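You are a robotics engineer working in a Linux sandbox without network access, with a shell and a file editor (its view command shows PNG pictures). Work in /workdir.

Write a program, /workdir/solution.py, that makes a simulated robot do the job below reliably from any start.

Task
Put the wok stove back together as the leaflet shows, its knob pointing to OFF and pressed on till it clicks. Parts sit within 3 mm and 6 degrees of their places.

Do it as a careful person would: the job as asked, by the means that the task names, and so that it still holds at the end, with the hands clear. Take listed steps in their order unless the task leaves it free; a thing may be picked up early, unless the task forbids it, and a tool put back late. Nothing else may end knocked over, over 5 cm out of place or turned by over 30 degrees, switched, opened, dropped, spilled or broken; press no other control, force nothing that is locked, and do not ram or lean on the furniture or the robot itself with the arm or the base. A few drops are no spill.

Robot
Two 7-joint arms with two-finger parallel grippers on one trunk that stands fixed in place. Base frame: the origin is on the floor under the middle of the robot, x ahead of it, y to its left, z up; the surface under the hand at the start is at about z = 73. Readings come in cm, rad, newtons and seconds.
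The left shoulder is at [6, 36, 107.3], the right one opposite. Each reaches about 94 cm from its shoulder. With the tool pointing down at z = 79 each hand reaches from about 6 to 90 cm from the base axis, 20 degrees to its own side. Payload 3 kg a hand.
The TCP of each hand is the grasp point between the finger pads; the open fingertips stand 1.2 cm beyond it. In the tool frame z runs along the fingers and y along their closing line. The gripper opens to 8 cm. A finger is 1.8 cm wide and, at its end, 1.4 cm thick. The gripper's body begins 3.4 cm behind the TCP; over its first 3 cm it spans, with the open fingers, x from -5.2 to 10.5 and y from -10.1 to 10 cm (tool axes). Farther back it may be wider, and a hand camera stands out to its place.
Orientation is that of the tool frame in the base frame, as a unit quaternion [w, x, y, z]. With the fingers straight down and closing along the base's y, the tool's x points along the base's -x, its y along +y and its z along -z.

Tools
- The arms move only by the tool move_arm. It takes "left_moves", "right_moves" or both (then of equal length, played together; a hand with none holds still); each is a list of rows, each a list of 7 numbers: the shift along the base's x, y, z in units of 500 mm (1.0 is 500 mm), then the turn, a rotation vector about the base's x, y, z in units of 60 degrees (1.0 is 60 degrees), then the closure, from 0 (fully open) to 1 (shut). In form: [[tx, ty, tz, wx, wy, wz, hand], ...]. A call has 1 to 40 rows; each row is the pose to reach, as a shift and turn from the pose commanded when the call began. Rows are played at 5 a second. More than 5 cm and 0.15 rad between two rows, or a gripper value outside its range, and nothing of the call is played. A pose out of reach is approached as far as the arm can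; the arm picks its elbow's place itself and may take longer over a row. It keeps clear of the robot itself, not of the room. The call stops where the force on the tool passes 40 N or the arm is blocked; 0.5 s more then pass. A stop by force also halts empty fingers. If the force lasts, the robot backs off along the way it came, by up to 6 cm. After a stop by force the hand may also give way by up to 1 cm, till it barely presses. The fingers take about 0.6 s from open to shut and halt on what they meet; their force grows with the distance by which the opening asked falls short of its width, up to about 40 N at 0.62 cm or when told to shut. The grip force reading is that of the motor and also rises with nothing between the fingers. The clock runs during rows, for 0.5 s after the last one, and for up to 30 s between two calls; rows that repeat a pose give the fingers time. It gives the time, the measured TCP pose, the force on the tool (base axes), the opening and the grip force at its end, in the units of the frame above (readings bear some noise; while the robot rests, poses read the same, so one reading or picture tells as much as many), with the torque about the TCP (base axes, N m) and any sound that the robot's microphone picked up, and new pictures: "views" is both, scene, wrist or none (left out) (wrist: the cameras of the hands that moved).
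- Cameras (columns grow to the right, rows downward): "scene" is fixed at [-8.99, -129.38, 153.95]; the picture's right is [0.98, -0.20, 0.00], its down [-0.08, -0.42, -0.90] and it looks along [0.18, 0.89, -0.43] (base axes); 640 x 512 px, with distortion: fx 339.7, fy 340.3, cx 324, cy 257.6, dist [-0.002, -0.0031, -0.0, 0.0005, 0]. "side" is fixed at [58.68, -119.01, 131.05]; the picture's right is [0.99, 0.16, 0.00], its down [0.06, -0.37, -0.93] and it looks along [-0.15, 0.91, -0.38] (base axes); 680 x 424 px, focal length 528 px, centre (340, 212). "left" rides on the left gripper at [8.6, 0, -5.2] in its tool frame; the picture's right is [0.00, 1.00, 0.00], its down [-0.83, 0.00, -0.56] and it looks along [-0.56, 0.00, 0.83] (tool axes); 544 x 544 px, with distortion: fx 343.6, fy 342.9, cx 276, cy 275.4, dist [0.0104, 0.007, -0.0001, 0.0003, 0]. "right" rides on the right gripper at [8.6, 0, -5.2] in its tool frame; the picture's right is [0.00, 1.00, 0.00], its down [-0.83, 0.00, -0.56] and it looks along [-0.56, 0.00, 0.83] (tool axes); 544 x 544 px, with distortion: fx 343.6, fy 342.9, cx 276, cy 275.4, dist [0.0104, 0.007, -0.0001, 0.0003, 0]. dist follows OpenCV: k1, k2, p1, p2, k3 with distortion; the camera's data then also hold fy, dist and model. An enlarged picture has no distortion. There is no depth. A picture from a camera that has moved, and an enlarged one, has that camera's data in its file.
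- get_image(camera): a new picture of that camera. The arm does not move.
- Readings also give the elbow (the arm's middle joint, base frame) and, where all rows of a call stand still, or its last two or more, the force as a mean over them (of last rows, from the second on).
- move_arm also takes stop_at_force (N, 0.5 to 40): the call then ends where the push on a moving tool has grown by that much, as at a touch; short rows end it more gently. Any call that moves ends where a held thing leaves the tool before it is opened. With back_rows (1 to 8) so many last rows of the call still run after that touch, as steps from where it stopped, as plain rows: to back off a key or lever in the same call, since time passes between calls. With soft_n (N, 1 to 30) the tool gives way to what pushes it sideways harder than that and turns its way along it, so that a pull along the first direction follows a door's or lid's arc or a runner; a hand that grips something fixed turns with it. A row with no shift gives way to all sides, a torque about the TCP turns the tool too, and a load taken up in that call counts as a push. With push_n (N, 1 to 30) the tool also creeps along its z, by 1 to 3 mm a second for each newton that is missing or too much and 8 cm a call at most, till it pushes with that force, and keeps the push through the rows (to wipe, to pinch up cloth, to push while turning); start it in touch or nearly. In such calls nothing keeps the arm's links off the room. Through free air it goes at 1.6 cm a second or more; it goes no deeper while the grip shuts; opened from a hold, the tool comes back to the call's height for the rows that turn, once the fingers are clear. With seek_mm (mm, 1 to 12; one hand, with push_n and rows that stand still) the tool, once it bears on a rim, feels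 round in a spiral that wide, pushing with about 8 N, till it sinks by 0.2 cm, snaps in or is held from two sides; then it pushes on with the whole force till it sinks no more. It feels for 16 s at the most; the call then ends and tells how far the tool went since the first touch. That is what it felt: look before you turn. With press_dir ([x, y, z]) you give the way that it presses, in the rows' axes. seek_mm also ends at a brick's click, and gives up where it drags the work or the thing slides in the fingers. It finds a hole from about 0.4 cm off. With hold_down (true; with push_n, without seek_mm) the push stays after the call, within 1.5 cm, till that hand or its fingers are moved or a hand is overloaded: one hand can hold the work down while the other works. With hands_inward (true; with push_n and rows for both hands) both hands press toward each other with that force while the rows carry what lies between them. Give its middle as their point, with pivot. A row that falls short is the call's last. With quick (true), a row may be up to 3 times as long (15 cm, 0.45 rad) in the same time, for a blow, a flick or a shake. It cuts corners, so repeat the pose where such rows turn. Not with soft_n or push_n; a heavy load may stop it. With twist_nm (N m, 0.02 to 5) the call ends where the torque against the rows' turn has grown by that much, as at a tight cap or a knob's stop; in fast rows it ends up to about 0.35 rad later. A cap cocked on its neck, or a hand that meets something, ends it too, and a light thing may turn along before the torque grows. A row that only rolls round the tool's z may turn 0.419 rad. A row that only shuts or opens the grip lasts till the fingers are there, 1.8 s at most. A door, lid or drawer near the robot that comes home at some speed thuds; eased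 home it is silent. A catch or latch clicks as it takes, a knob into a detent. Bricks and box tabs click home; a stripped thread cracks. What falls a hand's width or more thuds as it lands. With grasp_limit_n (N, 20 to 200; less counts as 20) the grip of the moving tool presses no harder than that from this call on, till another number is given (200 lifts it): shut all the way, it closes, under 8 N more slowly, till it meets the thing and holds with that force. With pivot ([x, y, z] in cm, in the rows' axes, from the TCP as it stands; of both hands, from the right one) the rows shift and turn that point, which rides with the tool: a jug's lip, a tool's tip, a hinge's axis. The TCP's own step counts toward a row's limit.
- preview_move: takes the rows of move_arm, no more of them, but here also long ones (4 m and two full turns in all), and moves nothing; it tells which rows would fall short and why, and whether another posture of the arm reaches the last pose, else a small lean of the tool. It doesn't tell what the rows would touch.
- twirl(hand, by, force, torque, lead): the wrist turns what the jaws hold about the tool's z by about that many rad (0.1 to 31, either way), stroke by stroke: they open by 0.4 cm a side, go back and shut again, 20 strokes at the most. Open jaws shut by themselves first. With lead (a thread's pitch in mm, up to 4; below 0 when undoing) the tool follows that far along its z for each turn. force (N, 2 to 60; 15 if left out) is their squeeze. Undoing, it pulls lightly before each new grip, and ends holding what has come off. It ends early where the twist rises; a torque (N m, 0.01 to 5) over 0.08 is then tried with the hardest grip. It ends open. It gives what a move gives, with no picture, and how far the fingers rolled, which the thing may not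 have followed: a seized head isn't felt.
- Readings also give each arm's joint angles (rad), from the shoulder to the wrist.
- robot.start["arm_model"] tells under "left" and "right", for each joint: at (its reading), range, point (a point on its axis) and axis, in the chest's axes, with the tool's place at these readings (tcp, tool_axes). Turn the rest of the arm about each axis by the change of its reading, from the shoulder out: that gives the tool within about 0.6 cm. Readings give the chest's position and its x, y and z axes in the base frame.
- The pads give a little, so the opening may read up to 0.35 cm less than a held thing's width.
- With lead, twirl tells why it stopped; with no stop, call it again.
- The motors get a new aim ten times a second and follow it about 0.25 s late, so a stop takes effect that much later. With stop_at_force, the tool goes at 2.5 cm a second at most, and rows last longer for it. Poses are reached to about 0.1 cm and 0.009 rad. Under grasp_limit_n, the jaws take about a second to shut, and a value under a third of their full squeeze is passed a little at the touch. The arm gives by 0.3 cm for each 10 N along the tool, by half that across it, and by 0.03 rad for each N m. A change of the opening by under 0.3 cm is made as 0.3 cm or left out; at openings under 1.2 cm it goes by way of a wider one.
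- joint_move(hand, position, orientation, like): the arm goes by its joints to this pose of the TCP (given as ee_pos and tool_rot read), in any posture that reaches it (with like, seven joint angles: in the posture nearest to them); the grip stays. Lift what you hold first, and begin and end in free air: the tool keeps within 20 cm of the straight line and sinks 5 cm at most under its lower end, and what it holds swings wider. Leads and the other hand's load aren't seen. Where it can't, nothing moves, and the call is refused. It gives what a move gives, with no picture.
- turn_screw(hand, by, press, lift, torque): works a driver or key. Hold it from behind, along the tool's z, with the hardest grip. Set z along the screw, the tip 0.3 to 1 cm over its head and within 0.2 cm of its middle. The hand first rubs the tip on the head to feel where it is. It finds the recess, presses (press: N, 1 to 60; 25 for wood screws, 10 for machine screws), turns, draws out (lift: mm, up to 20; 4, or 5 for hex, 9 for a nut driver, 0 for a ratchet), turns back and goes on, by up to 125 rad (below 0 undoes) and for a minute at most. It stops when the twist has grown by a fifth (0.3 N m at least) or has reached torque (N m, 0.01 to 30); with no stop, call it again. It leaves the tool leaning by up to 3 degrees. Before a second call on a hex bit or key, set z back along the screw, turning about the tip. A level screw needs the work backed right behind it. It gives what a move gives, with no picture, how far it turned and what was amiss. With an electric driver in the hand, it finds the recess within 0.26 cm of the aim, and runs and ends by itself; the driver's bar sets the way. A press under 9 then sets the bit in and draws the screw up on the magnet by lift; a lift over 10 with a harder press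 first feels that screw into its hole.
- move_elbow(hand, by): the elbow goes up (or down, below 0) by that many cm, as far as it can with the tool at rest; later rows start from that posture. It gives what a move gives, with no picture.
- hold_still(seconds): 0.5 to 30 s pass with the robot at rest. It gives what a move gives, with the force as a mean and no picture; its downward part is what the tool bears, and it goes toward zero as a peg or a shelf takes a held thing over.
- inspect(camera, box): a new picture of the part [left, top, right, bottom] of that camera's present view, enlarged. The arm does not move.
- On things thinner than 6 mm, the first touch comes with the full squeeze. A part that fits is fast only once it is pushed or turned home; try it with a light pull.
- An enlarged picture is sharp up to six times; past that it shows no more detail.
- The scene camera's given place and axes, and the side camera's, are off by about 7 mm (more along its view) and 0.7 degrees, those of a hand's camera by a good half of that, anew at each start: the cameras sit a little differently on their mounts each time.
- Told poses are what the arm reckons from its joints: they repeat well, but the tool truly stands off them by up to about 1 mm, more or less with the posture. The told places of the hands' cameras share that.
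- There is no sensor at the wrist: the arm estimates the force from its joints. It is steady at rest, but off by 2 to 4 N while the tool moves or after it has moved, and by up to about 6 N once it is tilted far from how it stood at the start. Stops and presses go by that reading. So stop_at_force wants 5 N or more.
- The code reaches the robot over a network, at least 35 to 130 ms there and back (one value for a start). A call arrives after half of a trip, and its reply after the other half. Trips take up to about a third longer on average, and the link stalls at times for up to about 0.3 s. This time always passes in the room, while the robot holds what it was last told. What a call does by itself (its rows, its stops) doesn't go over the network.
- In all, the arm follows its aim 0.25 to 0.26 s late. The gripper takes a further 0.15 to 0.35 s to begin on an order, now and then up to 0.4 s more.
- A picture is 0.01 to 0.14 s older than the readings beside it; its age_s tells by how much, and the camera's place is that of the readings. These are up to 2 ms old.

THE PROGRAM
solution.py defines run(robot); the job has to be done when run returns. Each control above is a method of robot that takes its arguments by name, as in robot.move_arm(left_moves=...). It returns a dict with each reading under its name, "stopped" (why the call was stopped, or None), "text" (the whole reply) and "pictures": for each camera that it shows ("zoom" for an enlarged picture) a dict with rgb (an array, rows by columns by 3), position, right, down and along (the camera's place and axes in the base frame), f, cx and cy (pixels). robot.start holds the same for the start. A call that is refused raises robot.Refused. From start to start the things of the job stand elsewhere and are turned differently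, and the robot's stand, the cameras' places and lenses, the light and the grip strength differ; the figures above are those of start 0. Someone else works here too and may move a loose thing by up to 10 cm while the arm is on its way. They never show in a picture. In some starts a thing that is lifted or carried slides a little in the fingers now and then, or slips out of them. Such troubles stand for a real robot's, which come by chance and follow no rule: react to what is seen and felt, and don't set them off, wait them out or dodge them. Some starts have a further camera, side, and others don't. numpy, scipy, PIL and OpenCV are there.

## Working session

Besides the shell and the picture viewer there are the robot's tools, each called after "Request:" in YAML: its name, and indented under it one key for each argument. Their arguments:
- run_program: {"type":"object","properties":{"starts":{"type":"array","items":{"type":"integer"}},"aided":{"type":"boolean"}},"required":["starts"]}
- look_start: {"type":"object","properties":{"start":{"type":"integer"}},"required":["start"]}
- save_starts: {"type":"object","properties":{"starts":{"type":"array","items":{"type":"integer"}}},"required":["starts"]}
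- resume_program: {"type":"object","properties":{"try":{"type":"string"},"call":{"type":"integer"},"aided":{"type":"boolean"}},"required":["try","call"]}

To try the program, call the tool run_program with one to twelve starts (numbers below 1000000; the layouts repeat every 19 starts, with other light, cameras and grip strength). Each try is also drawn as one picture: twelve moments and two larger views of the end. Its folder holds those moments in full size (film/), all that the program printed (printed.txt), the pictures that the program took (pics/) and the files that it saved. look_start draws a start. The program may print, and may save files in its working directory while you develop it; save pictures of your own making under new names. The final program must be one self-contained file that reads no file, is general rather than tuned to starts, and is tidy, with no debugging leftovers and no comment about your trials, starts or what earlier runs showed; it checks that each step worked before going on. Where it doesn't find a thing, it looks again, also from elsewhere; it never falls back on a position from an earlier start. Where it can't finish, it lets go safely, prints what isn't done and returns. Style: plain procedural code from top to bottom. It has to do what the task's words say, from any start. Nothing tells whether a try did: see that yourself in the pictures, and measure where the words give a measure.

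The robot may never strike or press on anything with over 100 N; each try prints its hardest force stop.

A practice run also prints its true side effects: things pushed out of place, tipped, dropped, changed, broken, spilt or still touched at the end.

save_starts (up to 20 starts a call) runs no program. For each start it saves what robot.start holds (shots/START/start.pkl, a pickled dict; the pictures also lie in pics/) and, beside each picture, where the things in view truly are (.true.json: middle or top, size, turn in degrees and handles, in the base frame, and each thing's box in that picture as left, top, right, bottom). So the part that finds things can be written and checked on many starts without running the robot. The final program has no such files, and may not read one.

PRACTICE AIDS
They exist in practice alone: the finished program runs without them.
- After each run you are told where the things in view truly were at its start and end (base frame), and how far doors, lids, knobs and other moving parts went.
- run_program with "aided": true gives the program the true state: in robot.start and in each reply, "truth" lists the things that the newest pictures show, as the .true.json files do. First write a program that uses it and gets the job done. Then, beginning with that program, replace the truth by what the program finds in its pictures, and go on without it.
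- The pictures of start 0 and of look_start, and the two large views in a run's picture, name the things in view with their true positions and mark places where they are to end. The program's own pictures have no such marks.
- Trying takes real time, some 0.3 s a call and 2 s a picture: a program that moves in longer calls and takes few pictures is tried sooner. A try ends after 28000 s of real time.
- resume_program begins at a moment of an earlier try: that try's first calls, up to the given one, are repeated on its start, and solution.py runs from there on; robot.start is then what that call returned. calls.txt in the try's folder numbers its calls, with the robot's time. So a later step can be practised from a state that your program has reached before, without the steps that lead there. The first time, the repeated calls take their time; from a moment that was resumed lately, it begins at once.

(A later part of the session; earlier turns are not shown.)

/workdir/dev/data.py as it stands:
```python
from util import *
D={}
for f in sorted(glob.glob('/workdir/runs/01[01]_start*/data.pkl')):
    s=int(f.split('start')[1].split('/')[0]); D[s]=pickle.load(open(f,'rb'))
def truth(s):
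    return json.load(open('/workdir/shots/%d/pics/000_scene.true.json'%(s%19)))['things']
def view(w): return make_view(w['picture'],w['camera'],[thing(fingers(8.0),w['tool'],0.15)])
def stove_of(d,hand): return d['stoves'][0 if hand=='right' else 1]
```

```bash
cd /workdir; cat dev/src/c_*.py dev/src/d_*.py
```

```text
def best_of(results):
    return max(results, key=lambda result: result[1])


def polish(views, shape, pose, others=(), spread=0.15, lean=3.0, tries=8, stiff=FREE):
    """Fits from several nearby first guesses, as chamfers put look-alike edges side by side."""
    chance = np.random.default_rng(0)
    best = fit(views, shape, pose, others, FINE, stiff)
    middle = carry(pose, shape.edges[:, 0].mean(0))
    sight = unit(middle - views[-1].camera[:3, 3])
    free = np.array(stiff) == 0
    for k in range(tries):
        nudge = (0.4 * chance.normal(0, spread, 3) + 2 * chance.normal(0, spread) * sight) * free[:3]
        twist = np.radians(chance.normal(0, lean, 3)) * free[3:]
        twist -= (twist @ pose[:3, 2]) * pose[:3, 2]
        guess = shift(*nudge) @ spin_at(middle, twist) @ (best[0] if k > tries / 2 else pose)
        best = best_of([best, fit(views, shape, guess, others, FINE if k % 2 else COARSE, stiff)])
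    return best_of([best, fit(views, shape, best[0], others, FINE[2:], stiff)])


def leanings(shape):
    """The ways in which a round part may lean, as turns about its middle."""
    radius, height = shape.edges[:, 0, 0].max(), shape.edges[:, 0, 2].max()
    angles = (7, 14) if radius > 7 else (9, 18) if radius > 4 else (13, 26, 38)
    turns = [np.eye(4)]
    for k, degrees in enumerate(angles):
        for angle in np.linspace(0, 2 * np.pi, 12 if k else 8, endpoint=False):
            turns.append(spin_at(UP * height / 2, np.radians(degrees) * np.array([np.cos(angle), np.sin(angle), 0])))
    return turns


def share_in_sight(view, shape, pose, others):
    """1 for a thing in plain sight, less where much of it is hidden or outside the picture."""
    return min(len(visible_edges(view, shape, pose, others)[0]) / (0.35 * len(shape.edges)), 1.0)


def without_edges_of(view, known):
    """The view with the edges of known things rubbed out, so that a search passes them by."""
    slant = view.slant.copy()
    for one in known:
        for pixel in project(view, visible_edges(view, one.shape, one.pose, known)[0]):
            cv2.circle(slant, (round(pixel[0]), round(pixel[1])), 3, (0, 0), -1)
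    return SimpleNamespace(**{**vars(view), "slant": slant})


def scan(view, shape, levels, heading=0.0, others=()):
    """Where in the picture an upright model matches, best first; `levels` gives a place's height."""
    found, apart = [], []
    for x in np.arange(28.0, 96, 8):
        for y in np.arange(-64.0, 65, 8):
            pose = shift(x, y, levels(x, y)) @ turn("z", heading)
            if in_picture(view, project(view, pose[:3, 3]), -10):
                match, pose = sweep(view, shape, pose, 4.1, others, 60)
                found.append((match * share_in_sight(view, shape, pose, others), pose))
    for match, pose in sorted(found, key=lambda match: -match[0]):
        if all(np.linalg.norm((pose - other)[:2, 3]) > 2.5 for _, other in apart):
            apart.append((match, pose))
    return apart


def settle(view, shape, pose, others, half=1.6):
    """The best fit of a round part near an upright first guess, however it leans."""
    swept = [sweep(view, shape, pose @ leaning, half, others) for leaning in leanings(shape)]
    swept = sorted(swept[1:], key=lambda match: -match[0])[:3] + swept[:1]
    return best_of([fit([view], shape, guess, others) for _, guess in swept])


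def find_stove(view, level):
    found = []
    for _, collar in scan(view, COLLAR, lambda x, y: level)[:4]:
        swept = [sweep(view, STOVE, collar @ turn("z", degrees), 0.6, samples=250) for degrees in range(0, 360, 3)]
        for _, guess in sorted(swept, key=lambda match: -match[0])[:4]:
            found.append(fit([view], STOVE, guess, reaches=(0.5, 0.4) + COARSE, stiff=(0, 0, 0, 300, 300, 0)))
    return best_of(found + [(None, 0.0)])


def with_pointer(view, pose):
    """The knob's pose turned to its white pointer, or None if that doesn't show."""
    swept = [sweep(view, POINTER, pose @ turn("z", degrees), 0.04) for degrees in range(0, 360, 3)]
    guess = max(swept, key=lambda match: match[0])[1]
    found, score = fit([view], POINTER, guess, reaches=FINE[1:], stiff=(30, 30, 3e4, 3e4, 3e4, 0))
    print(round(max(m for m,_ in swept),2),round(score,2),end=' ')
    return pose @ turn("z", heading_of((inverse(pose) @ found)[:3, 0])) if score > 0.45 else None


def is_dark(view, shape, pose):
    """Whether the picture is clearly darker within a model's outline than it is on the whole."""
    inside = project(view, carry(pose, shape.edges[:, 0] - 0.3 * shape.edges[:, 2:].sum(1)))
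    return np.median(sample(view.image, inside[None])) < 0.87 * np.median(view.image)


def measure(view, kind, guess, others, standing=False):
    """A part's pose near a guess, or None if it isn't there."""
    in_holder = standing and kind.standing is not None
    shape, stiff = (kind.standing, LEVEL) if in_holder else (kind.shape, FREE)
    pose, score = polish([view], shape, guess, others, stiff=stiff)
    if score < 0.72:
        guess = sweep(view, shape, guess, 1.6, others)[1] if in_holder else settle(view, shape, guess, others)[0]
        pose, score = best_of([(pose, score + 0.02), polish([view], shape, guess, others, stiff=stiff)])
    if score < 0.5 or in_holder and not is_dark(view, shape, pose):
        return None
    return with_pointer(view, pose) if kind is KNOB else pose


# ---------------------------------------------------------------- arms

DOWN = turn("y", 180)
OPEN = 8.0


def tool_pose(reading, hand):
    pose = shift(*reading[hand + "_ee_pos"])
    pose[:3, :3] = Rotation.from_quat(np.roll(reading[hand + "_tool_rot"], -1)).as_matrix()
    return pose


def make_arm(robot, hand):
    """`aim` and `asked` are the commanded pose and opening, `tool` and `opening` the measured ones."""
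    start = robot.start
    tool, picture = tool_pose(start, hand), start["pictures"][hand]
    shoulder = np.add(start["chest position"], np.dot(start["arm_model"][hand]["point"][1], start["chest axes"]))
    return SimpleNamespace(robot=robot, hand=hand, side=np.sign(shoulder[1]), shoulder=shoulder,
                           aim=tool, tool=tool, asked=OPEN, opening=start[hand + "_opening"], load=None,
                           force=np.zeros(3), snapped=False,
                           lens=picture, mount=inverse(tool) @ told_camera(picture), mount_error=np.eye(4))


def play(arm, poses, **options):
    """Moves the tool through the poses. Gives the last reply."""
    for first in range(0, len(poses), 20):
        batch = poses[first:first + 20]
        rows = [[*(pose - arm.aim)[:3, 3] / 50, *rotation_of(pose @ inverse(arm.aim)) / np.radians(60),
                 1 - arm.asked / OPEN] for pose in batch]
        reply = arm.robot.move_arm(**{arm.hand + "_moves": np.array(rows).tolist()}, **options)
        arm.tool, arm.opening = tool_pose(reply, arm.hand), reply[arm.hand + "_opening"]
        arm.force = np.array(reply[arm.hand + "_force"])
        arm.snapped |= any(sound in str(reply.get("heard")) for sound in ("snap", "click"))
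        arm.aim = arm.tool if reply["stopped"] or "push_n" in options else batch[-1]
        if reply["stopped"]:
            break
    return reply


def grip(arm, opening):
    arm.asked = min(opening, OPEN)
    play(arm, [arm.aim] * 3)


def spare_reach(arm, pose):
    """How much farther the wrist could be from the shoulder."""
    flange = pose[:3, 3] - 20.7 * pose[:3, 2] - arm.shoulder
    along = flange @ pose[:3, 2]
    return 71.9 - np.hypot(along, np.linalg.norm(flange - along * pose[:3, 2]) - 8.8)


def within_reach(arm, pose, spare=2.5):
    """The pose, drawn in towards the shoulder if it is too far out."""
    inward = unit((arm.shoulder - pose[:3, 3]) * [1, 1, 0])
    for _ in range(3):
        pose = shift(*inward * max(spare - spare_reach(arm, pose), 0)) @ pose
    return pose


def easiest_yaw(arm, pose):
    return heading_of(pose[:3, 3] - arm.shoulder) - 45 * arm.side


def yaw_of(arm, pose):
    """The hand's turn about the vertical, counted the way round that its wrist can go."""
    *_, z, w = Rotation.from_matrix((pose @ DOWN)[:3, :3]).as_quat()
    easiest = easiest_yaw(arm, pose)
    return easiest + wrap(2 * heading_of((w, z)) - easiest)


def line(arm, start, goal, pace=3.5):
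    """Evenly spaced poses from one pose to another."""
    ends = []
    for pose in (start, goal):
        yaw = yaw_of(arm, pose)
        ends.append([*pose[:3, 3], yaw, *rotation_of(turn("z", -yaw) @ pose @ DOWN)])
    change = np.subtract(ends[1], ends[0])
    angle = np.radians(abs(change[3])) + np.linalg.norm(change[4:])
    count = int(max(np.linalg.norm(change[:3]) / pace, angle / 0.13)) + 1
    return [shift(*a[:3]) @ turn("z", a[3]) @ spin(a[4:]) @ DOWN for a in np.linspace(*ends, count + 1)[1:]]


def glide(arm, goal, pace=3.5, **options):
    return play(arm, line(arm, arm.aim, goal, pace) + [goal], **options)


def raised(pose, height):
    return shift(0, 0, height) @ pose


def gap_between(first, second):
    """About how far apart two things are."""
    gaps = []
    for one, other in ((first, second), (second, first)):
        points = carry(inverse(other.pose) @ one.pose, one.shape.edges[::3, 0])
        gaps.append(depth_outside(other.shape, points).min())
    return min(gaps) - first.margin - second.margin


def clearance(moving, standing):
    return min((gap_between(a, b) for a in moving for b in standing), default=np.inf)


def hand_at(pose, opening, load=None):
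    things = [thing(PALM, pose, 0.25), thing(fingers(round(opening, 1)), pose)]
    return things + ([thing(load.shape, pose @ load.pose)] if load else [])


def travel(arm, goal, standing):
    """Goes up, across and down to the goal, no higher than it takes to clear what stands about."""
    start = arm.aim
    spare = min(spare_reach(arm, start), spare_reach(arm, goal), 2.5)
    for height in min(start[2, 3], goal[2, 3]) + np.arange(0, 30, 2):
        ends = [raised(pose, max(height - pose[2, 3], 0)) for pose in (start, goal)]
        across = [within_reach(arm, pose, spare) for pose in ends[:1] + line(arm, *ends)]
        if all(clearance(hand_at(pose, arm.opening, arm.load), standing) > 1.2 for pose in across):
            break
    corners = [start] + across + [goal]
    path = [pose for a, b in zip(corners, corners[1:]) for pose in line(arm, a, b, 4.5)]
    return not play(arm, path + [goal])["stopped"]


def viewpoint(arm, point, distance, yaw, lean):
    """Where the tool has to be for its camera to face a point."""
    pose = turn("z", yaw) @ turn("y", -lean) @ DOWN
    return within_reach(arm, shift(*(point - carry(pose @ arm.mount, UP * distance))) @ pose)


def look(arm, target=None):
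    """The hand camera's view, enlarged to a thing and its margin if one is given."""
    size = np.array(arm.lens["rgb"].shape[1::-1])
    middle, half = size / 2, size.min() / 2
    if target:
        camera = arm.tool @ arm.mount @ arm.mount_error
        points = carry(inverse(camera) @ target.pose, target.shape.edges[:, 0])
        scale = arm.lens["f"] / np.maximum(points[:, 2:], 2)
        pixels = [arm.lens["cx"], arm.lens["cy"]] + scale * points[:, :2]
        low = (pixels - scale * target.margin).min(0).clip(0, size)
        high = (pixels + scale * target.margin).max(0).clip(0, size)
        half = np.clip((high - low).max() / 2, half / 6, half)
        middle = np.clip((low + high) / 2, half, size - half)
    area = [int(value) for value in (*middle - half, *middle + half)]
    picture = arm.robot.inspect(camera=arm.hand, box=area)["pictures"]["zoom"]
    own_fingers = thing(fingers(round(arm.opening, 1)), arm.tool, 0.15)
    return make_view(picture, told_camera(picture) @ arm.mount_error, [own_fingers])
```

```bash
cd /workdir; cat dev/src/e_*.py dev/src/f_*.py
```

```text
# ---------------------------------------------------------------- finding things

TABLE_GUESS = 73.0

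# Points of the worktop to face, each with the hand's yaw and lean.
STATIONS = [(66, -22, 0, -15), (66, 22, 0, -15), (64, -1, 0, -15), (48, -38, 0, -25), (48, 38, 0, -25),
            (42, 1, 0, -30), (80, -12, 170, -35), (80, 12, -170, -35), (72, -45, 60, -15), (72, 45, -60, -15)]


def pose_of(job, item):
    return job.stove @ item.seat if item.seated else item.pose


def scenery(job, without=None):
    """All that is known to stand about."""
    if job.stove is None:
        return []
    things = [thing(TABLE, raised(job.board, -BOARD_HEIGHT)), thing(BOARD, job.board), thing(STOVE, job.stove)]
    things += [thing(HOLDER, pose) for pose in job.holders]
    return things + [thing(item.kind.shape, pose_of(job, item)) for item in job.items
                     if pose_of(job, item) is not None and item is not without]


def screens(job, without=None):
    """The things that may hide a part."""
    return scenery(job, without)[2:]


def level_at(job, x, y):
    on_board = depth_outside(BOARD, carry(inverse(job.board), [[x, y, job.board[2, 3] - 0.5]]))[0] < 0
    return job.board[2, 3] - (0 if on_board else BOARD_HEIGHT)


def rest_pose(arm):
    return shift(40, 42 * arm.side, 108) @ DOWN


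def go(job, arm, goal):
    """Takes a hand to a pose, once the other hand is out of its way."""
    standing = scenery(job) + ([] if job.board is None else [thing(BEHIND_BOARD, job.board)])
    for other in job.arms:
        if other is not arm and np.linalg.norm((other.aim - rest_pose(other))[:3, 3]) > 1:
            travel(other, rest_pose(other), standing)
    return travel(arm, goal, standing)


def view_from(job, station):
    x, y, yaw, lean = station
    arm = next(arm for arm in job.arms if arm.side * y >= 0)
    if arm.asked < OPEN:
        grip(arm, OPEN)
    go(job, arm, viewpoint(arm, np.array([x, y, TABLE_GUESS]), 48, yaw, lean))
    return arm, look(arm)


def board_under(stove):
    return shift(*stove[:3, 3]) @ turn("z", heading_of(stove[:3, 0])) @ shift(-1.8, 0, -STOVE_HEIGHT)


def locate_stove(job):
    for station in STATIONS:
        _, view = view_from(job, station)
        pose, score = find_stove(view, TABLE_GUESS + BOARD_HEIGHT + STOVE_HEIGHT)
        if score > 0.5:
            job.stove, job.board = pose, board_under(pose)
            return
    raise Stuck("the stove was not found")


def refit_stove(view, pose, others, half, stiff=FREE):
    swept = [sweep(view, STOVE, pose @ turn("z", degrees), half, others, 250) for degrees in (-2, 0, 2)]
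    guess = max(swept, key=lambda match: match[0])[1]
    return best_of([fit([view], STOVE, first, others, (0.4,) + COARSE, stiff) for first in (pose, guess)])


def solve_mount(sightings, stove):
    """The error of a camera's told pose, and the stove's pose, that agree with all its sightings."""
    marks = FITTINGS.edges[::25, 0]

    def unpack(values):
        return shift(*values[:3]) @ spin(values[3:6]), stove @ shift(*values[6:9]) @ spin(values[9:])

    def misfit(values):
        error, pose = unpack(values)
        terms = [0.01 * values[:3], values[3:6], 10 * pose[2, :2]]
        for told, seen in sightings:
            expected, found = carry(inverse(told @ error) @ pose, marks), carry(seen, marks)
            terms.append((expected[:, :2] * found[:, 2:] / expected[:, 2:] - found[:, :2]).ravel())
        return np.concatenate(terms)

    return unpack(least_squares(misfit, np.zeros(12)).x)


def feel_plate(job, arm):
    """Pictures tell heights least well, so the shut fingertips touch the stove's plate lightly."""
    spot = job.stove @ shift(-8, 0, 1.2) @ DOWN
    grip(arm, 0)
    go(job, arm, raised(spot, 1.5))
    glide(arm, raised(spot, -0.35), 0.15)
    rise = (arm.tool - spot)[2, 3]
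    glide(arm, raised(spot, 5))
    arm.mount_error = inverse(arm.mount) @ shift(0, 0, -rise) @ arm.mount @ arm.mount_error
    job.stove = raised(job.stove, rise)


def calibrate(job, arm):
    """Looks at the stove from several sides to learn how the camera really sits on the hand."""
    sightings = []
    facing = heading_of(job.stove[:3, 3] - arm.shoulder)
    for yaw, lean in ((0, -20), (0, 20), (65, 0), (-65, 0), (-160, -30), (-110, -15), (-35, 10), (35, -10)):
        go(job, arm, viewpoint(arm, job.stove[:3, 3], 31, facing + yaw * arm.side, lean))
        view = look(arm, thing(FITTINGS, job.stove, 3))
        pose, score = refit_stove(view, job.stove, [], 1.5 if sightings else 3.0)
        if score > 0.5:
            sightings.append((view.camera @ inverse(arm.mount_error), view.to_camera @ pose))
            arm.mount_error, job.stove = solve_mount(sightings, job.stove)
        if len(sightings) == 5:
            feel_plate(job, arm)
            job.board = board_under(job.stove)
            return
    raise Stuck(f"the {arm.hand} hand's camera could not be checked against the stove")


def refit_board(job, view):
    guess = sweep(view, BOARD, job.board, 4, screens(job), 200)[1]
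    pose, score = fit([view], BOARD, guess, screens(job), (0.5, 0.4, 0.3, 0.2, 0.15), LEVEL)
    if score > 0.5:
        job.board = pose


def sight(job, arm, item, guess, resting=True):
    """Takes an enlarged picture round a guess. Gives the part's pose if it is seen to rest there."""
    view = look(arm, thing(item.kind.shape, guess, 2.0))
    pose = measure(view, item.kind, guess, screens(job, item), standing=True)
    if pose is None or tilt_of(pose) > 42 or share_in_sight(view, item.kind.shape, pose, screens(job, item)) < 0.4:
        return None
    standing = [one for one in scenery(job, item) if one.shape is not HOLDER]
    return pose if not resting or abs(clearance([thing(item.kind.shape, pose)], standing)) < 0.5 else None


def hunt(job, arm, view, item):
    """Looks more closely at the likeliest places for a part in a wide view."""
    shape, others = item.kind.standing or item.kind.shape, screens(job)
    unexplained = without_edges_of(view, scenery(job)[1:])
    matches = scan(unexplained, shape, lambda x, y: level_at(job, x, y), heading_of(job.board[:3, 0]), others)
    free = [pose for match, pose in matches if match > 0.35 and clearance([thing(shape, pose)], others) > -0.8]
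    for guess in free[:4]:
        item.pose = sight(job, arm, item, guess)
        if item.pose is not None:
            if item.kind is SUPPORT:
                job.holders.append(item.pose)
            return


def survey(job, station):
    """Forgets the loose parts that have left their places in this view, and seeks the missing ones."""
    arm, view = view_from(job, station)
    refit_board(job, view)
    for item in job.items:
        shape, others = item.kind.standing or item.kind.shape, screens(job, item)
        if not item.seated and item.pose is not None and share_in_sight(view, shape, item.pose, others) == 1:
            if sweep(view, shape, item.pose, 0.5, others)[0] < 0.3:
                forget(item)
    missed = set()
    for item in job.items:
        if not item.seated and item.pose is None and item.kind.name not in missed:
            hunt(job, arm, view, item)
            if item.pose is None:
                missed.add(item.kind.name)


def forget(item):
    item.last_seen, item.pose = item.pose[:2, 3], None


def locate(job, item):
    """Surveys from one station after another, nearest to the part's last place first."""
    for station in sorted(STATIONS, key=lambda place: np.linalg.norm(place[:2] - item.last_seen)):
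        if item.pose is None:
            survey(job, station)
    if item.pose is None:
        raise Stuck(f"the {item.kind.name} was not found")


# ---------------------------------------------------------------- planning

SPINS = range(0, 360, 15)
APPROACH_SLACK = 1.3


def grasps(kind):
    """Each way to hold a part: its cost and the tool's pose on the part, best first."""
    ways = []
    for lean in (0, -10, 10, -20, 20, -30, 30, -40):
        reach_down = 1.2 * np.cos(np.radians(lean)) + 0.9 * abs(np.sin(np.radians(lean)))
        for rank, tips in enumerate(kind.tips):
            cost = rank + max(lean / 7, -lean / 10) * (2 if kind.wall else 1)
            for side in sorted({kind.wall, -kind.wall}):
                hold = shift(0, side, tips + reach_down) @ turn("y", -lean) @ DOWN
                ways += [(cost, turn("z", degrees) @ hold) for degrees in kind.grips or (0,)]
    return sorted(ways, key=lambda way: way[0])


def strain(arm, pose, before):
    """What a pose costs the arm in reach, in the wrist's twist and in turning from the pose before."""
    reach = min(spare_reach(arm, pose), spare_reach(arm, raised(pose, 5)))
    yaw = yaw_of(arm, pose)
    twist = abs(yaw - easiest_yaw(arm, pose))
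    if reach < 0.4 or twist > 150:
        return np.inf
    across = max(-arm.side * pose[1, 3] - 12, 0)
    return max(3 - reach, 0) ** 2 + max(twist - 115, 0) / 20 + abs(yaw - yaw_of(arm, before)) / 150 + across / 4


def crowding(job, item, pose, opening, least):
    """What a pose costs by taking the hand near other things; nearer than `least` won't do."""
    hand = hand_at(pose, opening) + hand_at(raised(pose, 2.5), opening)[1:]
    standing = scenery(job, item)
    if clearance(hand, standing) < least:
        return np.inf
    beside = clearance([thing(one.shape, raised(one.pose, 0.6), one.margin) for one in hand], standing)
    behind = clearance(hand, [thing(BEHIND_BOARD, job.board)])
    return 5 * max(0.8 - beside, 0) + 3 * max(1.5 - behind, 0)


def best_pose(job, arm, item, place, grasp, slack, before, limit=np.inf, least=0.12):
    """The cheapest pose of the tool for a grasp on a part at a place, with its cost."""
    poses = [place @ turn("z", degrees) @ grasp for degrees in ((0,) if item.kind.grips else SPINS)]
    best = np.inf, None
    for cost, pose in sorted(((strain(arm, pose, before), pose) for pose in poses), key=lambda way: way[0]):
        if cost >= min(best[0], limit):
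            break
        cost += crowding(job, item, pose, item.kind.width + slack, least)
        if cost < best[0] - 0.05:
            best = cost, pose
    return best


def plan_move(job, item, seat):
    """The best hand and grasp to take a part from where it is to a seat, or None."""
    best, limit = None, 40.0
    for own_cost, grasp in grasps(item.kind):
        if own_cost >= limit or gap_between(thing(PALM, grasp), thing(item.kind.shape, np.eye(4))) < 0.4:
            continue
        for arm in job.arms:
            cost, pick = best_pose(job, arm, item, item.pose, grasp, APPROACH_SLACK, arm.aim, limit - own_cost)
            if own_cost + cost < limit:
                cost += own_cost
                cost += best_pose(job, arm, item, job.stove @ seat, grasp, item.kind.slack, pick, limit - cost)[0]
                if cost < limit:
                    best, limit = SimpleNamespace(arm=arm, grasp=inverse(item.pose) @ pick, cost=cost), cost
    return best
```

```bash
cd /workdir; cat dev/src/g_*.py; cat dev/debug.py; cat dev/odd.py; cat dev/ed.py; cat dev/build.py; cat dev/util.py
```

```text
# ---------------------------------------------------------------- handling the parts

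class Stuck(Exception):
    """The job can't go on."""


def lifted_off(pose, grasp, height):
    """A grasp's pose, backed off along the part's own axis."""
    return pose @ shift(0, 0, height) @ grasp


def pick_up(job, item, seat):
    """Closes in on a part, measuring it anew on the way, and lifts it. Gives the arm that holds it."""
    for height in (11, 4):
        plan = plan_move(job, item, seat)
        if plan is None:
            raise Stuck(f"there is no way to take hold of the {item.kind.name}")
        arm = plan.arm
        grip(arm, item.kind.width + APPROACH_SLACK if height < 5 else OPEN)
        go(job, arm, within_reach(arm, lifted_off(item.pose, plan.grasp, height), 0.4))
        pose = sight(job, arm, item, item.pose)
        if pose is None:
            forget(item)
            return None
        item.pose = pose
    above, goal = lifted_off(item.pose, plan.grasp, 3), item.pose @ plan.grasp
    glide(arm, above)
    glide(arm, goal, 0.4, stop_at_force=14)
    if np.linalg.norm((arm.tool - goal)[:3, 3]) < 0.35:
        grip(arm, 0)
        if abs(arm.opening - item.kind.width) < 0.45:
            arm.load = thing(item.kind.shape, inverse(arm.tool) @ item.pose)
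            forget(item)
            glide(arm, raised(arm.aim, 2.5), 0.6)
            return arm
        grip(arm, item.kind.width + APPROACH_SLACK)
    glide(arm, above, 1)
    return None


def still_holds(arm, item):
    return arm.opening > item.kind.width - 0.45


def measure_load(job, arm, item):
    """Measures how the part sits in the fingers and, in the same camera, where the stove is."""
    guess = arm.tool @ arm.load.pose
    pose = measure(look(arm, thing(item.kind.shape, guess, 1.5)), item.kind, guess, [])
    if pose is not None:
        arm.load.pose = inverse(arm.tool) @ pose
    others = screens(job)[1:] + [thing(item.kind.shape, arm.tool @ arm.load.pose, 0.15)]
    stove, score = refit_stove(look(arm), job.stove, others, 0.6, LEVEL)
    if score > 0.5:
        job.stove = stove
    return pose is not None


def steer(arm, goal, point):
    """Brings a point that rides with the tool to its goal more exactly than the joints' friction would."""
    glide(arm, goal, 0.5)
    for _ in range(4):
        miss = (carry(goal, point) - carry(arm.tool, point)) * [1, 1, 0]
        if np.linalg.norm(miss) < 0.02:
            break
        play(arm, [shift(*0.6 * miss) @ arm.aim] * 2)


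def hover(job, arm, item, seat):
    """Holds the part over a seat till it is measured to be in line. Gives the tool's pose for the seat."""
    kind, place = item.kind, job.stove @ seat
    for looks in range(5):
        held = inverse(place) @ arm.tool @ arm.load.pose
        place = job.stove @ seat @ turn("z", 0 if kind.grips else heading_of(held[:3, 0]))
        _, goal = best_pose(job, arm, item, place, inverse(arm.load.pose), kind.slack, arm.aim, least=-0.15)
        if goal is None:
            return None
        over = raised(goal, kind.entry + 1.0)
        if looks and np.linalg.norm((over - arm.tool)[:3, 3]) < 0.5 and tilt_of(inverse(over) @ arm.tool) < 3:
            return goal
        place = job.stove @ seat
        go(job, arm, raised(over, 0.5))
        glide(arm, over)
        if not still_holds(arm, item):
            return None
        measure_load(job, arm, item)
    return None


def press(arm, goal):
    """Pushes down ever harder, keeping the tool over its goal, till something snaps in or the push is firm."""
    for _ in range(14):
        aside = ((goal - arm.tool)[:3, 3] + 0.01 * arm.force) * [1, 1, 0]
        reply = play(arm, [shift(*0.6 * aside - 0.15 * UP) @ arm.aim] * 2)
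        if reply["stopped"] or arm.snapped or arm.force[2] > 30 or (goal - arm.tool)[2, 3] > 0.35:
            break
    glide(arm, raised(goal, (arm.tool - goal)[2, 3]))


def lower(arm, item, goal):
    """Lowers the part into its seat. Gives how far short of it the part stopped."""
    kind, foot = item.kind, arm.load.pose[:3, 3]
    arm.snapped = False
    steer(arm, raised(goal, kind.entry + 0.25), foot)
    glide(arm, raised(arm.aim, -kind.entry - 0.35), 0.15, stop_at_force=10)
    if (arm.tool - goal)[2, 3] > kind.entry - 0.12:
        reply = play(arm, [arm.aim] * 5, push_n=12, seek_mm=3, press_dir=[0, 0, -1])
        print(reply["text"][-300:])
    short = (arm.tool - goal)[2, 3]
    if short < kind.entry - 0.12 and (short > 0.12 or kind.tight):
        press(arm, goal)
    return (arm.tool - goal)[2, 3]


def let_go(arm, item):
    grip(arm, item.kind.width + item.kind.slack)
    item.pose, arm.load = arm.tool @ arm.load.pose, None
    glide(arm, raised(arm.aim, 4), 0.8)
    grip(arm, OPEN)
    glide(arm, raised(arm.aim, 3))


def put_down(job, arm, item, seat):
    """Sets the held part into a seat and lets go."""
    for _ in range(4):
        goal = hover(job, arm, item, seat)
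        if goal is None:
            break
        short = lower(arm, item, goal)
        if short < 0.2:
            return let_go(arm, item)
        glide(arm, raised(goal, item.kind.entry + 1.0), 0.5)
    if still_holds(arm, item):
        raise Stuck(f"the {item.kind.name} would not go into its seat")
    item.last_seen, arm.load = arm.tool[:2, 3], None


def is_seated(job, item):
    off = inverse(job.stove @ item.seat) @ item.pose
    turned = abs(heading_of(off[:3, 0])) if item.kind.grips else 0
    return np.linalg.norm(off[:3, 3]) < 0.28 and tilt_of(off) < 4 and turned < 4


def install(job, item):
    for _ in range(8):
        locate(job, item)
        arm = pick_up(job, item, item.seat)
        if arm:
            put_down(job, arm, item, item.seat)
            if item.pose is not None:
                pose = sight(job, arm, item, item.pose, False)
                if pose is None:
                    forget(item)
                else:
                    item.pose = pose
                    if is_seated(job, item):
                        item.seated = True
                        return
    raise Stuck(f"the {item.kind.name} would not stay in its seat")


def run(robot):
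    items = [SimpleNamespace(kind=kind, seat=seat, pose=None, seated=False, last_seen=np.array([66.0, 0.0]))
             for kind in LEAFLET_ORDER for seat in kind.seats]
    job = SimpleNamespace(arms=[make_arm(robot, hand) for hand in ("right", "left")],
                          stove=None, board=None, holders=[], items=items)
    try:
        locate_stove(job)
        for arm, station in zip(job.arms, STATIONS):
            calibrate(job, arm)
            survey(job, station)
        for item in items:
            install(job, item)
    except Stuck as trouble:
        print("Not done:", trouble)
    for arm in job.arms:
        go(job, arm, rest_pose(arm))
import pickle,time,functools
np.set_printoptions(precision=2,suppress=True,linewidth=190)
DBG=SimpleNamespace(n=0,calls=0,job=None,clock=0,save=True,force=0)
def _say(*a): print('[%d %.0fs]'%(DBG.calls,DBG.clock),*a)
def _p(P): return 'None' if P is None else '%s t%.1f h%.1f'%(P[:3,3],tilt_of(P),heading_of(P[:3,0]))
def _draw(view,items,name):
    im=(255*(view.rgb/255.)**(1/1.3)).astype(np.uint8)
    for shape,pose,others in items:
        for u in project(view,visible_edges(view,shape,pose,others)[0]):
            cv2.circle(im,(int(u[0]*16),int(u[1]*16)),12,(0,255,0),-1,cv2.LINE_AA,4)
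    cv2.imwrite('d%03d_%s.jpg'%(DBG.calls,name.replace(' ','_')),im[::-1,::-1,::-1])
_NAMES={id(v):k for k,v in list(globals().items()) if k.isupper() and hasattr(v,'edges')}
_NAMES.update({id(k.shape):k.name for k in LEAFLET_ORDER})
def _keep(view,name,guess,pose,others,**k):
    p=view.raw[0]; q={a:p[a] for a in('f','cx','cy')}; q['png']=cv2.imencode('.png',p['rgb'])[1]
    arm=DBG.arm
    pickle.dump(dict(picture=q,camera=view.camera,tool=arm.tool,opening=arm.opening,hand=arm.hand,name=name,guess=guess,pose=pose,held=arm.load is not None,
        others=[(_NAMES.get(id(o.shape)),o.pose,o.margin) for o in others],**k),open('v%03d_%s.pkl'%(DBG.calls,name.replace(' ','_')),'wb'))
def _wrap(name):
    def deco(f):
        old=globals()[name]
        globals()[name]=lambda *a,**k: f(old,*a,**k)
    return deco
class _Robot:
    def __init__(s,r): s.r=r; s.start=r.start; s.Refused=r.Refused
    def __getattr__(s,n):
        f=getattr(s.r,n)
        def g(**k):
            r=f(**k); DBG.calls+=1; DBG.clock=r.get('clock',DBG.clock)
            if r.get('stopped') : _say('STOP',r['stopped'],{h:r[h+'_force'] for h in HANDS if h+'_moves' in k})
            for key in r:
                if 'sound' in key or 'hear' in key: _say('SOUND',key,r[key])
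            return r
        return g
@_wrap('run')
def _(old,robot): t=time.process_time(); old(_Robot(robot)); _say('cpu',round(time.process_time()-t))
@_wrap('make_view')
def _(old,picture,camera,in_front):
    v=old(picture,camera,in_front); v.raw=(picture,camera,in_front[0].pose); return v
@_wrap('look')
def _(old,arm,*a,**k): DBG.arm=arm; return old(arm,*a,**k)
@_wrap('polish')
def _(old,*a,**k):
    r=old(*a,**k); DBG.scores.append(round(r[1],2)); DBG.poses.append(r); return r
@_wrap('measure')
def _(old,view,kind,guess,others,**k):
    DBG.scores=[]; DBG.poses=[]; r=old(view,kind,guess,others,**k)
    P=best_of(DBG.poses)[0] if r is None else r
    _say('  measure',kind.name,DBG.scores,'OK' if r is not None else 'NO',_p(P),'moved',(P-guess)[:3,3],'%.1fdeg'%tilt_of(inverse(guess)@P))
    _keep(view,kind.name,guess,P,others,standing=k.get('standing',False),score=max(DBG.scores))
    _draw(view,[(k.get('standing') and kind.standing or kind.shape,P,others)],kind.name)
    return r
@_wrap('refit_stove')
def _(old,view,pose,others,*a):
    r=old(view,pose,others,*a)
    if others: _keep(view,'stove',pose,r[0],others)
    if others: _say('  stove %.2f'%r[1],_p(r[0]),'moved',(r[0]-pose)[:3,3]); _draw(view,[(STOVE,r[0],others)],'stove')
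    return r
@_wrap('calibrate')
def _(old,job,arm): DBG.job=job; old(job,arm); _say('calibrated',arm.hand,_p(job.stove),arm.mount_error[:3,3])
@_wrap('survey')
def _(old,job,station): _say('survey',station); old(job,station); _say('missing',[i.kind.name for i in job.items if i.pose is None])
@_wrap('plan_move')
def _(old,job,item,seat,*a):
    t=time.process_time(); r=old(job,item,seat,*a)
    if r is None: _say('plan',item.kind.name,None)
    else:
        P=item.pose@r.grasp
        _say('plan',item.kind.name,r.arm.hand,'cost %.1f yaw %.0f lean %.0f'%(r.cost,yaw_of(r.arm,P),180-tilt_of(r.grasp)),r.grasp[:3,3],'reach %.1f (%.1fs)'%(spare_reach(r.arm,P),time.process_time()-t))
    return r
@_wrap('pick_up')
def _(old,job,item,*a):
    r=old(job,item,*a); _say('PICKED' if r else 'PICK FAILED',item.kind.name,r and r.opening); return r
@_wrap('lower')
def _(old,arm,item,goal,*a):
    r=old(arm,item,goal,*a); _say('lower short %.2f'%r,'off',(inverse(goal@arm.load.pose)@arm.tool@arm.load.pose)[:3,3],'yaw %.0f reach %.1f'%(yaw_of(arm,goal),spare_reach(arm,goal))); return r
@_wrap('press')
def _(old,arm,goal,*a):
    DBG.trace=[]; r=old(arm,goal,*a); _say('press',' '.join('%s%s'%((t-goal)[:3,3],f) for t,f in DBG.trace[-3:]),len(DBG.trace)); return r
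DBG.trace=[]
@_wrap('play')
def _(old,arm,*a,**k):
    r=old(arm,*a,**k); DBG.trace.append((arm.tool,arm.force)); return r
@_wrap('is_seated')
def _(old,job,item,*a):
    r=old(job,item,*a); _say('SEATED' if r else 'NOT SEATED',item.kind.name,_p(inverse(job.stove@item.seat)@item.pose)); return r
import sys,glob,re,numpy as np
for d in sorted(glob.glob('/workdir/runs/%s*'%sys.argv[1])):
    L=open(d+'/printed.txt').read().split('\n'); s=int(d.split('start')[1]); print('==',d[14:],'layout',s%19,L[-2][:40] if len(L)>1 else '')
    started=False; nos=0
    for l in L:
        if ' plan ' in l: started=True
        show=False
        if not l.startswith('['): show=bool(l.strip())
        elif any(k in l for k in('STOP','FAILED','NOT SEATED','None')): show=True
        elif 'SOUND' in l: show='snap' not in l
        elif started and 'survey' in l: show=True
        elif started and ' measure ' in l:
            m=np.array(re.search(r'moved \[(.*?)\]',l).group(1).split(),float); deg=float(re.search(r'([\d.]+)deg',l).group(1))
            show=' NO ' in l or np.linalg.norm(m)>0.7 or deg>3
        elif ' stove ' in l: show=float(l.split('stove ')[1][:4])<0.56
        elif 'lower short' in l: show=abs(float(l.split('short ')[1].split()[0]))>0.15
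        elif ' plan ' in l: show=float(l.split('cost ')[1].split()[0])>9
        if show: print('  ',l.replace('stopped in row','row').replace('the force on the tool changed by as much as was asked; the commanded pose now lies on the row\'s line, as far along as the tool got','force')[:190])
    if not any('snap' in l for l in L): print('   !! no snap')
def sub(f,a,b,n=1):
    import glob
    f=glob.glob('/workdir/dev/src/%s*'%f)[0] if len(f)==1 else '/workdir/dev/'+f
    s=open(f).read(); assert a in s,(f,a); assert n==0 or s.count(a)==1,(f,a,s.count(a)); open(f,'w').write(s.replace(a,b))
import sys,glob
src=''.join(open(f).read() for f in sorted(glob.glob('/workdir/dev/src/*.py')))
open('/workdir/dev/sol.py','w').write(src)
for a in sys.argv[1:]: src+='\n\n'+open('/workdir/dev/%s.py'%a).read()
open('/workdir/solution.py','w').write(src)
import sys,pickle,json,glob,time; sys.path.insert(0,'/workdir/dev')
import numpy as np, cv2
from sol import *
import sol
np.set_printoptions(precision=2,suppress=True,linewidth=150)
def undist(p):
    if 'dist' not in p: return p
    K=np.array([[p['f'],0,p['cx']-.5],[0,p.get('fy',p['f']),p['cy']-.5],[0,0,1]]); K2=K.copy(); K2[1,1]=p['f']
    q={k:v for k,v in p.items() if k not in('dist','fy')}; q['rgb']=cv2.undistort(p['rgb'],K,np.array(p['dist']),None,K2); return q
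MOUNT=shift(8.6,0,-5.2); MOUNT[:3,:3]=np.array([[0,1,0],[-0.8266,0,-0.5628],[-0.5628,0,0.8266]]).T
def mkview(p,err=np.eye(4),opening=8):
    c=told_camera(p); return make_view(undist(p),c@err,[thing(fingers(opening),c@inverse(MOUNT),0.3)])
def calmat(f):
    p=pickle.load(open(f,'rb')); return shift(p['tx'],p['ty'],p['tz'])@spin([-p['rx'],-p['ry'],-p['rz']])
def draw(view,items,others=(),gain=1.4,scale=1):
    im=cv2.resize((255*(view.rgb/255.)**(1/gain)).astype(np.uint8),None,fx=scale,fy=scale,interpolation=cv2.INTER_CUBIC)
    for shape,pose in items:
        for u in project(view,visible_edges(view,shape,pose,others)[0]):
            u=(u+.5)*scale-.5; cv2.circle(im,(int(u[0]*16),int(u[1]*16)),12,(0,255,0),-1,cv2.LINE_AA,4)
    return np.ascontiguousarray(im[::-1,::-1])
def sheet(ims,cols,out='/tmp/a.png',size=500,labels=None):
    ims=[cv2.resize(i,(size,size),interpolation=cv2.INTER_AREA) for i in ims]
    for i,l in zip(ims,labels or []): cv2.putText(i,l,(3,14),0,0.45,(255,255,0),1,cv2.LINE_AA)
    while len(ims)%cols: ims.append(np.zeros_like(ims[0]))
    cv2.imwrite(out,np.vstack([np.hstack(ims[k:k+cols]) for k in range(0,len(ims),cols)])[...,::-1])
SHAPES={k:v for k,v in vars(sol).items() if k.isupper() and hasattr(v,'edges')}; SHAPES.update({k.name:k.shape for k in LEAFLET_ORDER})
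KINDS={k.name:k for k in LEAFLET_ORDER}
def load(f):
    w=SimpleNamespace(**pickle.load(open(f,'rb'))); w.file=f
    w.picture['rgb']=cv2.imdecode(w.picture['png'],1)
    w.view=make_view(w.picture,w.camera,[thing(fingers(round(w.opening,1)),w.tool,0.15)])
    w.others=[thing(SHAPES[n],p,m) for n,p,m in w.others if n in SHAPES]
    return w
```

View /workdir/start0/pics/000_scene.png

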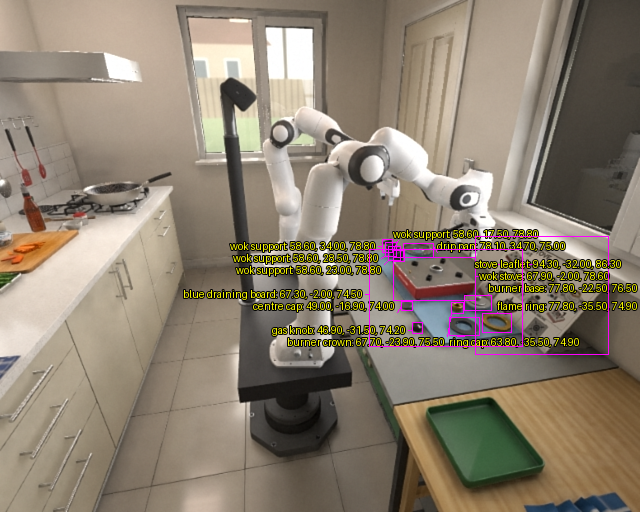

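```bash
cd /workdir; ls; ls runs | tail -30; cat dev/t11.py; ls runs/016*start44*; cat runs/016*start44*/printed.txt | tail -40
```

```text
dev
pics
runs
shots
solution.py
start0
010_start24
010_start25
010_start26
010_start27
010_start28
011_start29
011_start30
011_start31
011_start32
011_start33
011_start34
011_start35
011_start36
011_start37
012_start0
013_start0
014_start0
015_start0
016_start39
016_start40
016_start41
016_start43
016_start44
016_start45
017_start43
018_start43
019_start43
020_start43
021_start43
022_start43
from data import *
for f in sorted(glob.glob('/workdir/runs/01[56]*/v[234]*knob*.pkl')):
    w=load(f); P=with_pointer(w.view,w.pose); print(f[-30:],w.score,w.held,None if P is None else round(heading_of(P[:3,0]),1),round(heading_of(w.pose[:3,0]),1))
for s,d in D.items():
    for w in d['views']:
        if w['kind']!='gas knob': continue
        v=view(w); S=stove_of(d,w['hand']); c=np.array(w['truth']['centre']); others=[thing(STOVE,S)]
        P,sc=polish([v],KNOB.shape,settle(v,KNOB.shape,shift(c[0],c[1],c[2]-1.2),others)[0],others)
        P=with_pointer(v,P); print(s,round(sc,2),P is not None and (round(tilt_of(P)),round(wrap(heading_of(P[:3,0])-w['truth']['yaw']-180),1)))
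calls.txt
d023_drip_pan.jpg
d024_drip_pan.jpg
d025_drip_pan.jpg
d026_burner_base.jpg
d027_flame_ring.jpg
d028_ring_cap.jpg
d029_burner_crown.jpg
d030_centre_cap.jpg
d031_wok_support.jpg
d032_wok_support.jpg
d033_wok_support.jpg
d034_wok_support.jpg
d035_wok_support.jpg
d036_wok_support.jpg
d037_gas_knob.jpg
d058_drip_pan.jpg
d059_wok_support.jpg
d060_wok_support.jpg
d061_wok_support.jpg
d064_drip_pan.jpg
d067_drip_pan.jpg
d071_drip_pan.jpg
d074_drip_pan.jpg
d077_drip_pan.jpg
d084_drip_pan.jpg
d085_stove.jpg
d093_drip_pan.jpg
d097_burner_base.jpg
d100_burner_base.jpg
d107_burner_base.jpg
d108_stove.jpg
d134_burner_base.jpg
d137_flame_ring.jpg
d140_flame_ring.jpg
d147_flame_ring.jpg
d148_stove.jpg
d159_flame_ring.jpg
d162_ring_cap.jpg
d165_ring_cap.jpg
d172_ring_cap.jpg
d173_stove.jpg
d184_ring_cap.jpg
d187_burner_crown.jpg
d190_burner_crown.jpg
d197_burner_crown.jpg
d198_stove.jpg
d209_burner_crown.jpg
d214_centre_cap.jpg
d219_centre_cap.jpg
d226_centre_cap.jpg
d227_stove.jpg
d253_centre_cap.jpg
d257_wok_support.jpg
d260_wok_support.jpg
d261_wok_support.jpg
d262_wok_support.jpg
d263_wok_support.jpg
d267_wok_support.jpg
d268_wok_support.jpg
d269_wok_support.jpg
d270_wok_support.jpg
d275_wok_support.jpg
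d279_wok_support.jpg
d282_wok_support.jpg
d290_wok_support.jpg
d291_stove.jpg
d302_wok_support.jpg
d305_wok_support.jpg
d308_wok_support.jpg
d315_wok_support.jpg
d316_stove.jpg
d328_wok_support.jpg
d331_wok_support.jpg
d334_wok_support.jpg
d342_wok_support.jpg
d343_stove.jpg
d354_wok_support.jpg
d357_wok_support.jpg
d360_wok_support.jpg
d368_wok_support.jpg
d369_stove.jpg
d380_wok_support.jpg
d384_gas_knob.jpg
d387_gas_knob.jpg
d395_gas_knob.jpg
d396_stove.jpg
d419_gas_knob.jpg
film
film.png
pics
printed.txt
solution.py
v023_drip_pan.pkl
v024_drip_pan.pkl
v025_drip_pan.pkl
v026_burner_base.pkl
v027_flame_ring.pkl
v028_ring_cap.pkl
v029_burner_crown.pkl
v030_centre_cap.pkl
v031_wok_support.pkl
v032_wok_support.pkl
v033_wok_support.pkl
v034_wok_support.pkl
v035_wok_support.pkl
v036_wok_support.pkl
v037_gas_knob.pkl
v058_drip_pan.pkl
v059_wok_support.pkl
v060_wok_support.pkl
v061_wok_support.pkl
v064_drip_pan.pkl
v067_drip_pan.pkl
v071_drip_pan.pkl
v074_drip_pan.pkl
v077_drip_pan.pkl
v084_drip_pan.pkl
v085_stove.pkl
v093_drip_pan.pkl
v097_burner_base.pkl
v100_burner_base.pkl
v107_burner_base.pkl
v108_stove.pkl
v134_burner_base.pkl
v137_flame_ring.pkl
v140_flame_ring.pkl
v147_flame_ring.pkl
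v148_stove.pkl
v159_flame_ring.pkl
v162_ring_cap.pkl
v165_ring_cap.pkl
v172_ring_cap.pkl
v173_stove.pkl
v184_ring_cap.pkl
v187_burner_crown.pkl
v190_burner_crown.pkl
v197_burner_crown.pkl
v198_stove.pkl
v209_burner_crown.pkl
v214_centre_cap.pkl
v219_centre_cap.pkl
v226_centre_cap.pkl
v227_stove.pkl
v253_centre_cap.pkl
v257_wok_support.pkl
v260_wok_support.pkl
v261_wok_support.pkl
v262_wok_support.pkl
v263_wok_support.pkl
v267_wok_support.pkl
v268_wok_support.pkl
v269_wok_support.pkl
v270_wok_support.pkl
v275_wok_support.pkl
v279_wok_support.pkl
v282_wok_support.pkl
v290_wok_support.pkl
v291_stove.pkl
v302_wok_support.pkl
v305_wok_support.pkl
v308_wok_support.pkl
v315_wok_support.pkl
v316_stove.pkl
v328_wok_support.pkl
v331_wok_support.pkl
v334_wok_support.pkl
v342_wok_support.pkl
v343_stove.pkl
v354_wok_support.pkl
v357_wok_support.pkl
v360_wok_support.pkl
v368_wok_support.pkl
v369_stove.pkl
v380_wok_support.pkl
v384_gas_knob.pkl
v387_gas_knob.pkl
v395_gas_knob.pkl
v396_stove.pkl
v419_gas_knob.pkl
the left tool went since the first touch: [0.13, 0.08, -1.78]
chest position: [-0.0, 0.02, 107.29]
chest axes: [[1.0, 0.0, 0.0], [0.0, 1.0, 0.0], [0.0, 0.0, 1.0]]
stopped in row 5 (left hand): it sank and bears again, or is held from two sides; the commanded pose is now the measured one
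[323 492s] lower short 0.03 off [ 0.23 -0.03  0.03] yaw 45 reach 2.3
[328 498s]   measure wok support [0.81] OK [81.36 10.36 81.24] t1.2 h45.2 moved [-0.24 -0.   -0.  ] 0.3deg
[328 498s] SEATED wok support [0.06 0.13 0.03] t1.3 h0.3
[328 498s] plan wok support left cost 1.2 yaw 0 lean 0 [-0. -0.  7.] reach 21.0 (0.0s)
[331 502s]   measure wok support [0.84] OK [64.92 28.01 74.22] t0.0 h-0.0 moved [ 0.05  0.04 -0.  ] 0.0deg
[331 502s] plan wok support left cost 0.9 yaw -0 lean 0 [-0. -0.  7.] reach 21.0 (0.0s)
[334 506s]   measure wok support [0.9] OK [64.93 28.02 74.22] t0.0 h-0.1 moved [0.02 0.01 0.  ] 0.0deg
[338 513s] PICKED wok support 0.99
[342 520s]   measure wok support [0.77] OK [67.23 -4.06 84.06] t0.8 h-134.8 moved [ 0.21  0.12 -0.02] 0.7deg
[343 520s]   stove 0.86 [74.23  3.09 81.22] t0.1 h0.2 moved [ 0.04  0.07 -0.  ]
[349 530s] lower short -0.00 off [ 0.02  0.03 -0.  ] yaw -135 reach 7.7
[354 537s]   measure wok support [0.77] OK [67.05 -4.26 81.13] t0.3 h-134.9 moved [ 0.01 -0.07 -0.  ] 0.0deg
[354 537s] SEATED wok support [ 0.08  0.08 -0.1 ] t0.2 h-0.1
[354 537s] plan wok support left cost 2.1 yaw -180 lean 0 [0. 0. 7.] reach 21.5 (0.1s)
[357 542s]   measure wok support [0.89] OK [64.94 33.52 74.22] t0.0 h-0.0 moved [ 0.1   0.07 -0.  ] 0.0deg
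[357 542s] plan wok support left cost 1.8 yaw -180 lean 0 [0. 0. 7.] reach 21.4 (0.0s)
[360 546s]   measure wok support [0.84] OK [64.93 33.54 74.22] t0.0 h-0.3 moved [-0.01  0.02 -0.  ] 0.0deg
[364 553s] PICKED wok support 0.99
[368 560s]   measure wok support [0.77] OK [67.28 10.25 83.94] t0.2 h135.0 moved [ 0.26 -0.09 -0.06] 0.3deg
[369 560s]   stove 0.65 [74.23  3.02 81.22] t0.1 h0.0 moved [-0.01 -0.07  0.  ]
[375 569s] lower short -0.04 off [-0.01 -0.04 -0.04] yaw -45 reach 14.7
[380 576s]   measure wok support [0.72] OK [67.06 10.2  81.06] t0.2 h135.2 moved [ 0.   -0.05  0.  ] 0.0deg
[380 576s] SEATED wok support [-0.06 -0.01 -0.15] t0.1 h0.1
[380 576s] plan gas knob right cost 1.6 yaw -33 lean 0 [0.  0.  1.9] reach 35.6 (0.8s)
[384 586s]   measure gas knob [0.86] OK [ 53.73 -26.5   73.7 ] t22.1 h-121.6 moved [-0.16  0.09  0.05] 0.3deg
[384 586s] plan gas knob right cost 1.4 yaw -33 lean 0 [-0.   0.   1.9] reach 35.8 (0.6s)
[387 592s]   measure gas knob [0.86] OK [ 53.76 -26.46  73.68] t22.2 h-121.6 moved [ 0.03  0.03 -0.02] 0.2deg
[391 599s] PICKED gas knob 3.72
[395 609s]   measure gas knob [0.85] OK [61.18  3.   83.69] t1.2 h91.0 moved [-0.07 -0.12  0.01] 1.0deg
[396 609s]   stove 0.76 [74.18  2.96 81.22] t0.1 h-0.1 moved [-0.04 -0.07  0.  ]
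[399 614s] STOP stopped in row 9 (right hand): the force on the tool changed by as much as was asked; the commanded pose now lies on the row's line, as far along as the tool got {'right': [1.6, 0.5, 0.1]}
[414 629s] press [-0.03 -0.01  0.08][-6.2 -3.1 14.8] [-0.03 -0.01  0.08][-6.9 -3.7 16.7] [-0.03 -0.01  0.1 ][-3.1 -1.8 -1.8] 15
[414 629s] lower short 0.10 off [-0.    0.03  0.1 ] yaw 179 reach 13.4
[419 635s]   measure gas knob [0.8] OK [61.15  2.96 81.44] t0.4 h90.3 moved [-0.1  -0.03  0.02] 0.7deg
[419 635s] SEATED gas knob [-0.01  0.03  0.12] t0.4 h0.4
[422 644s] cpu 47
```

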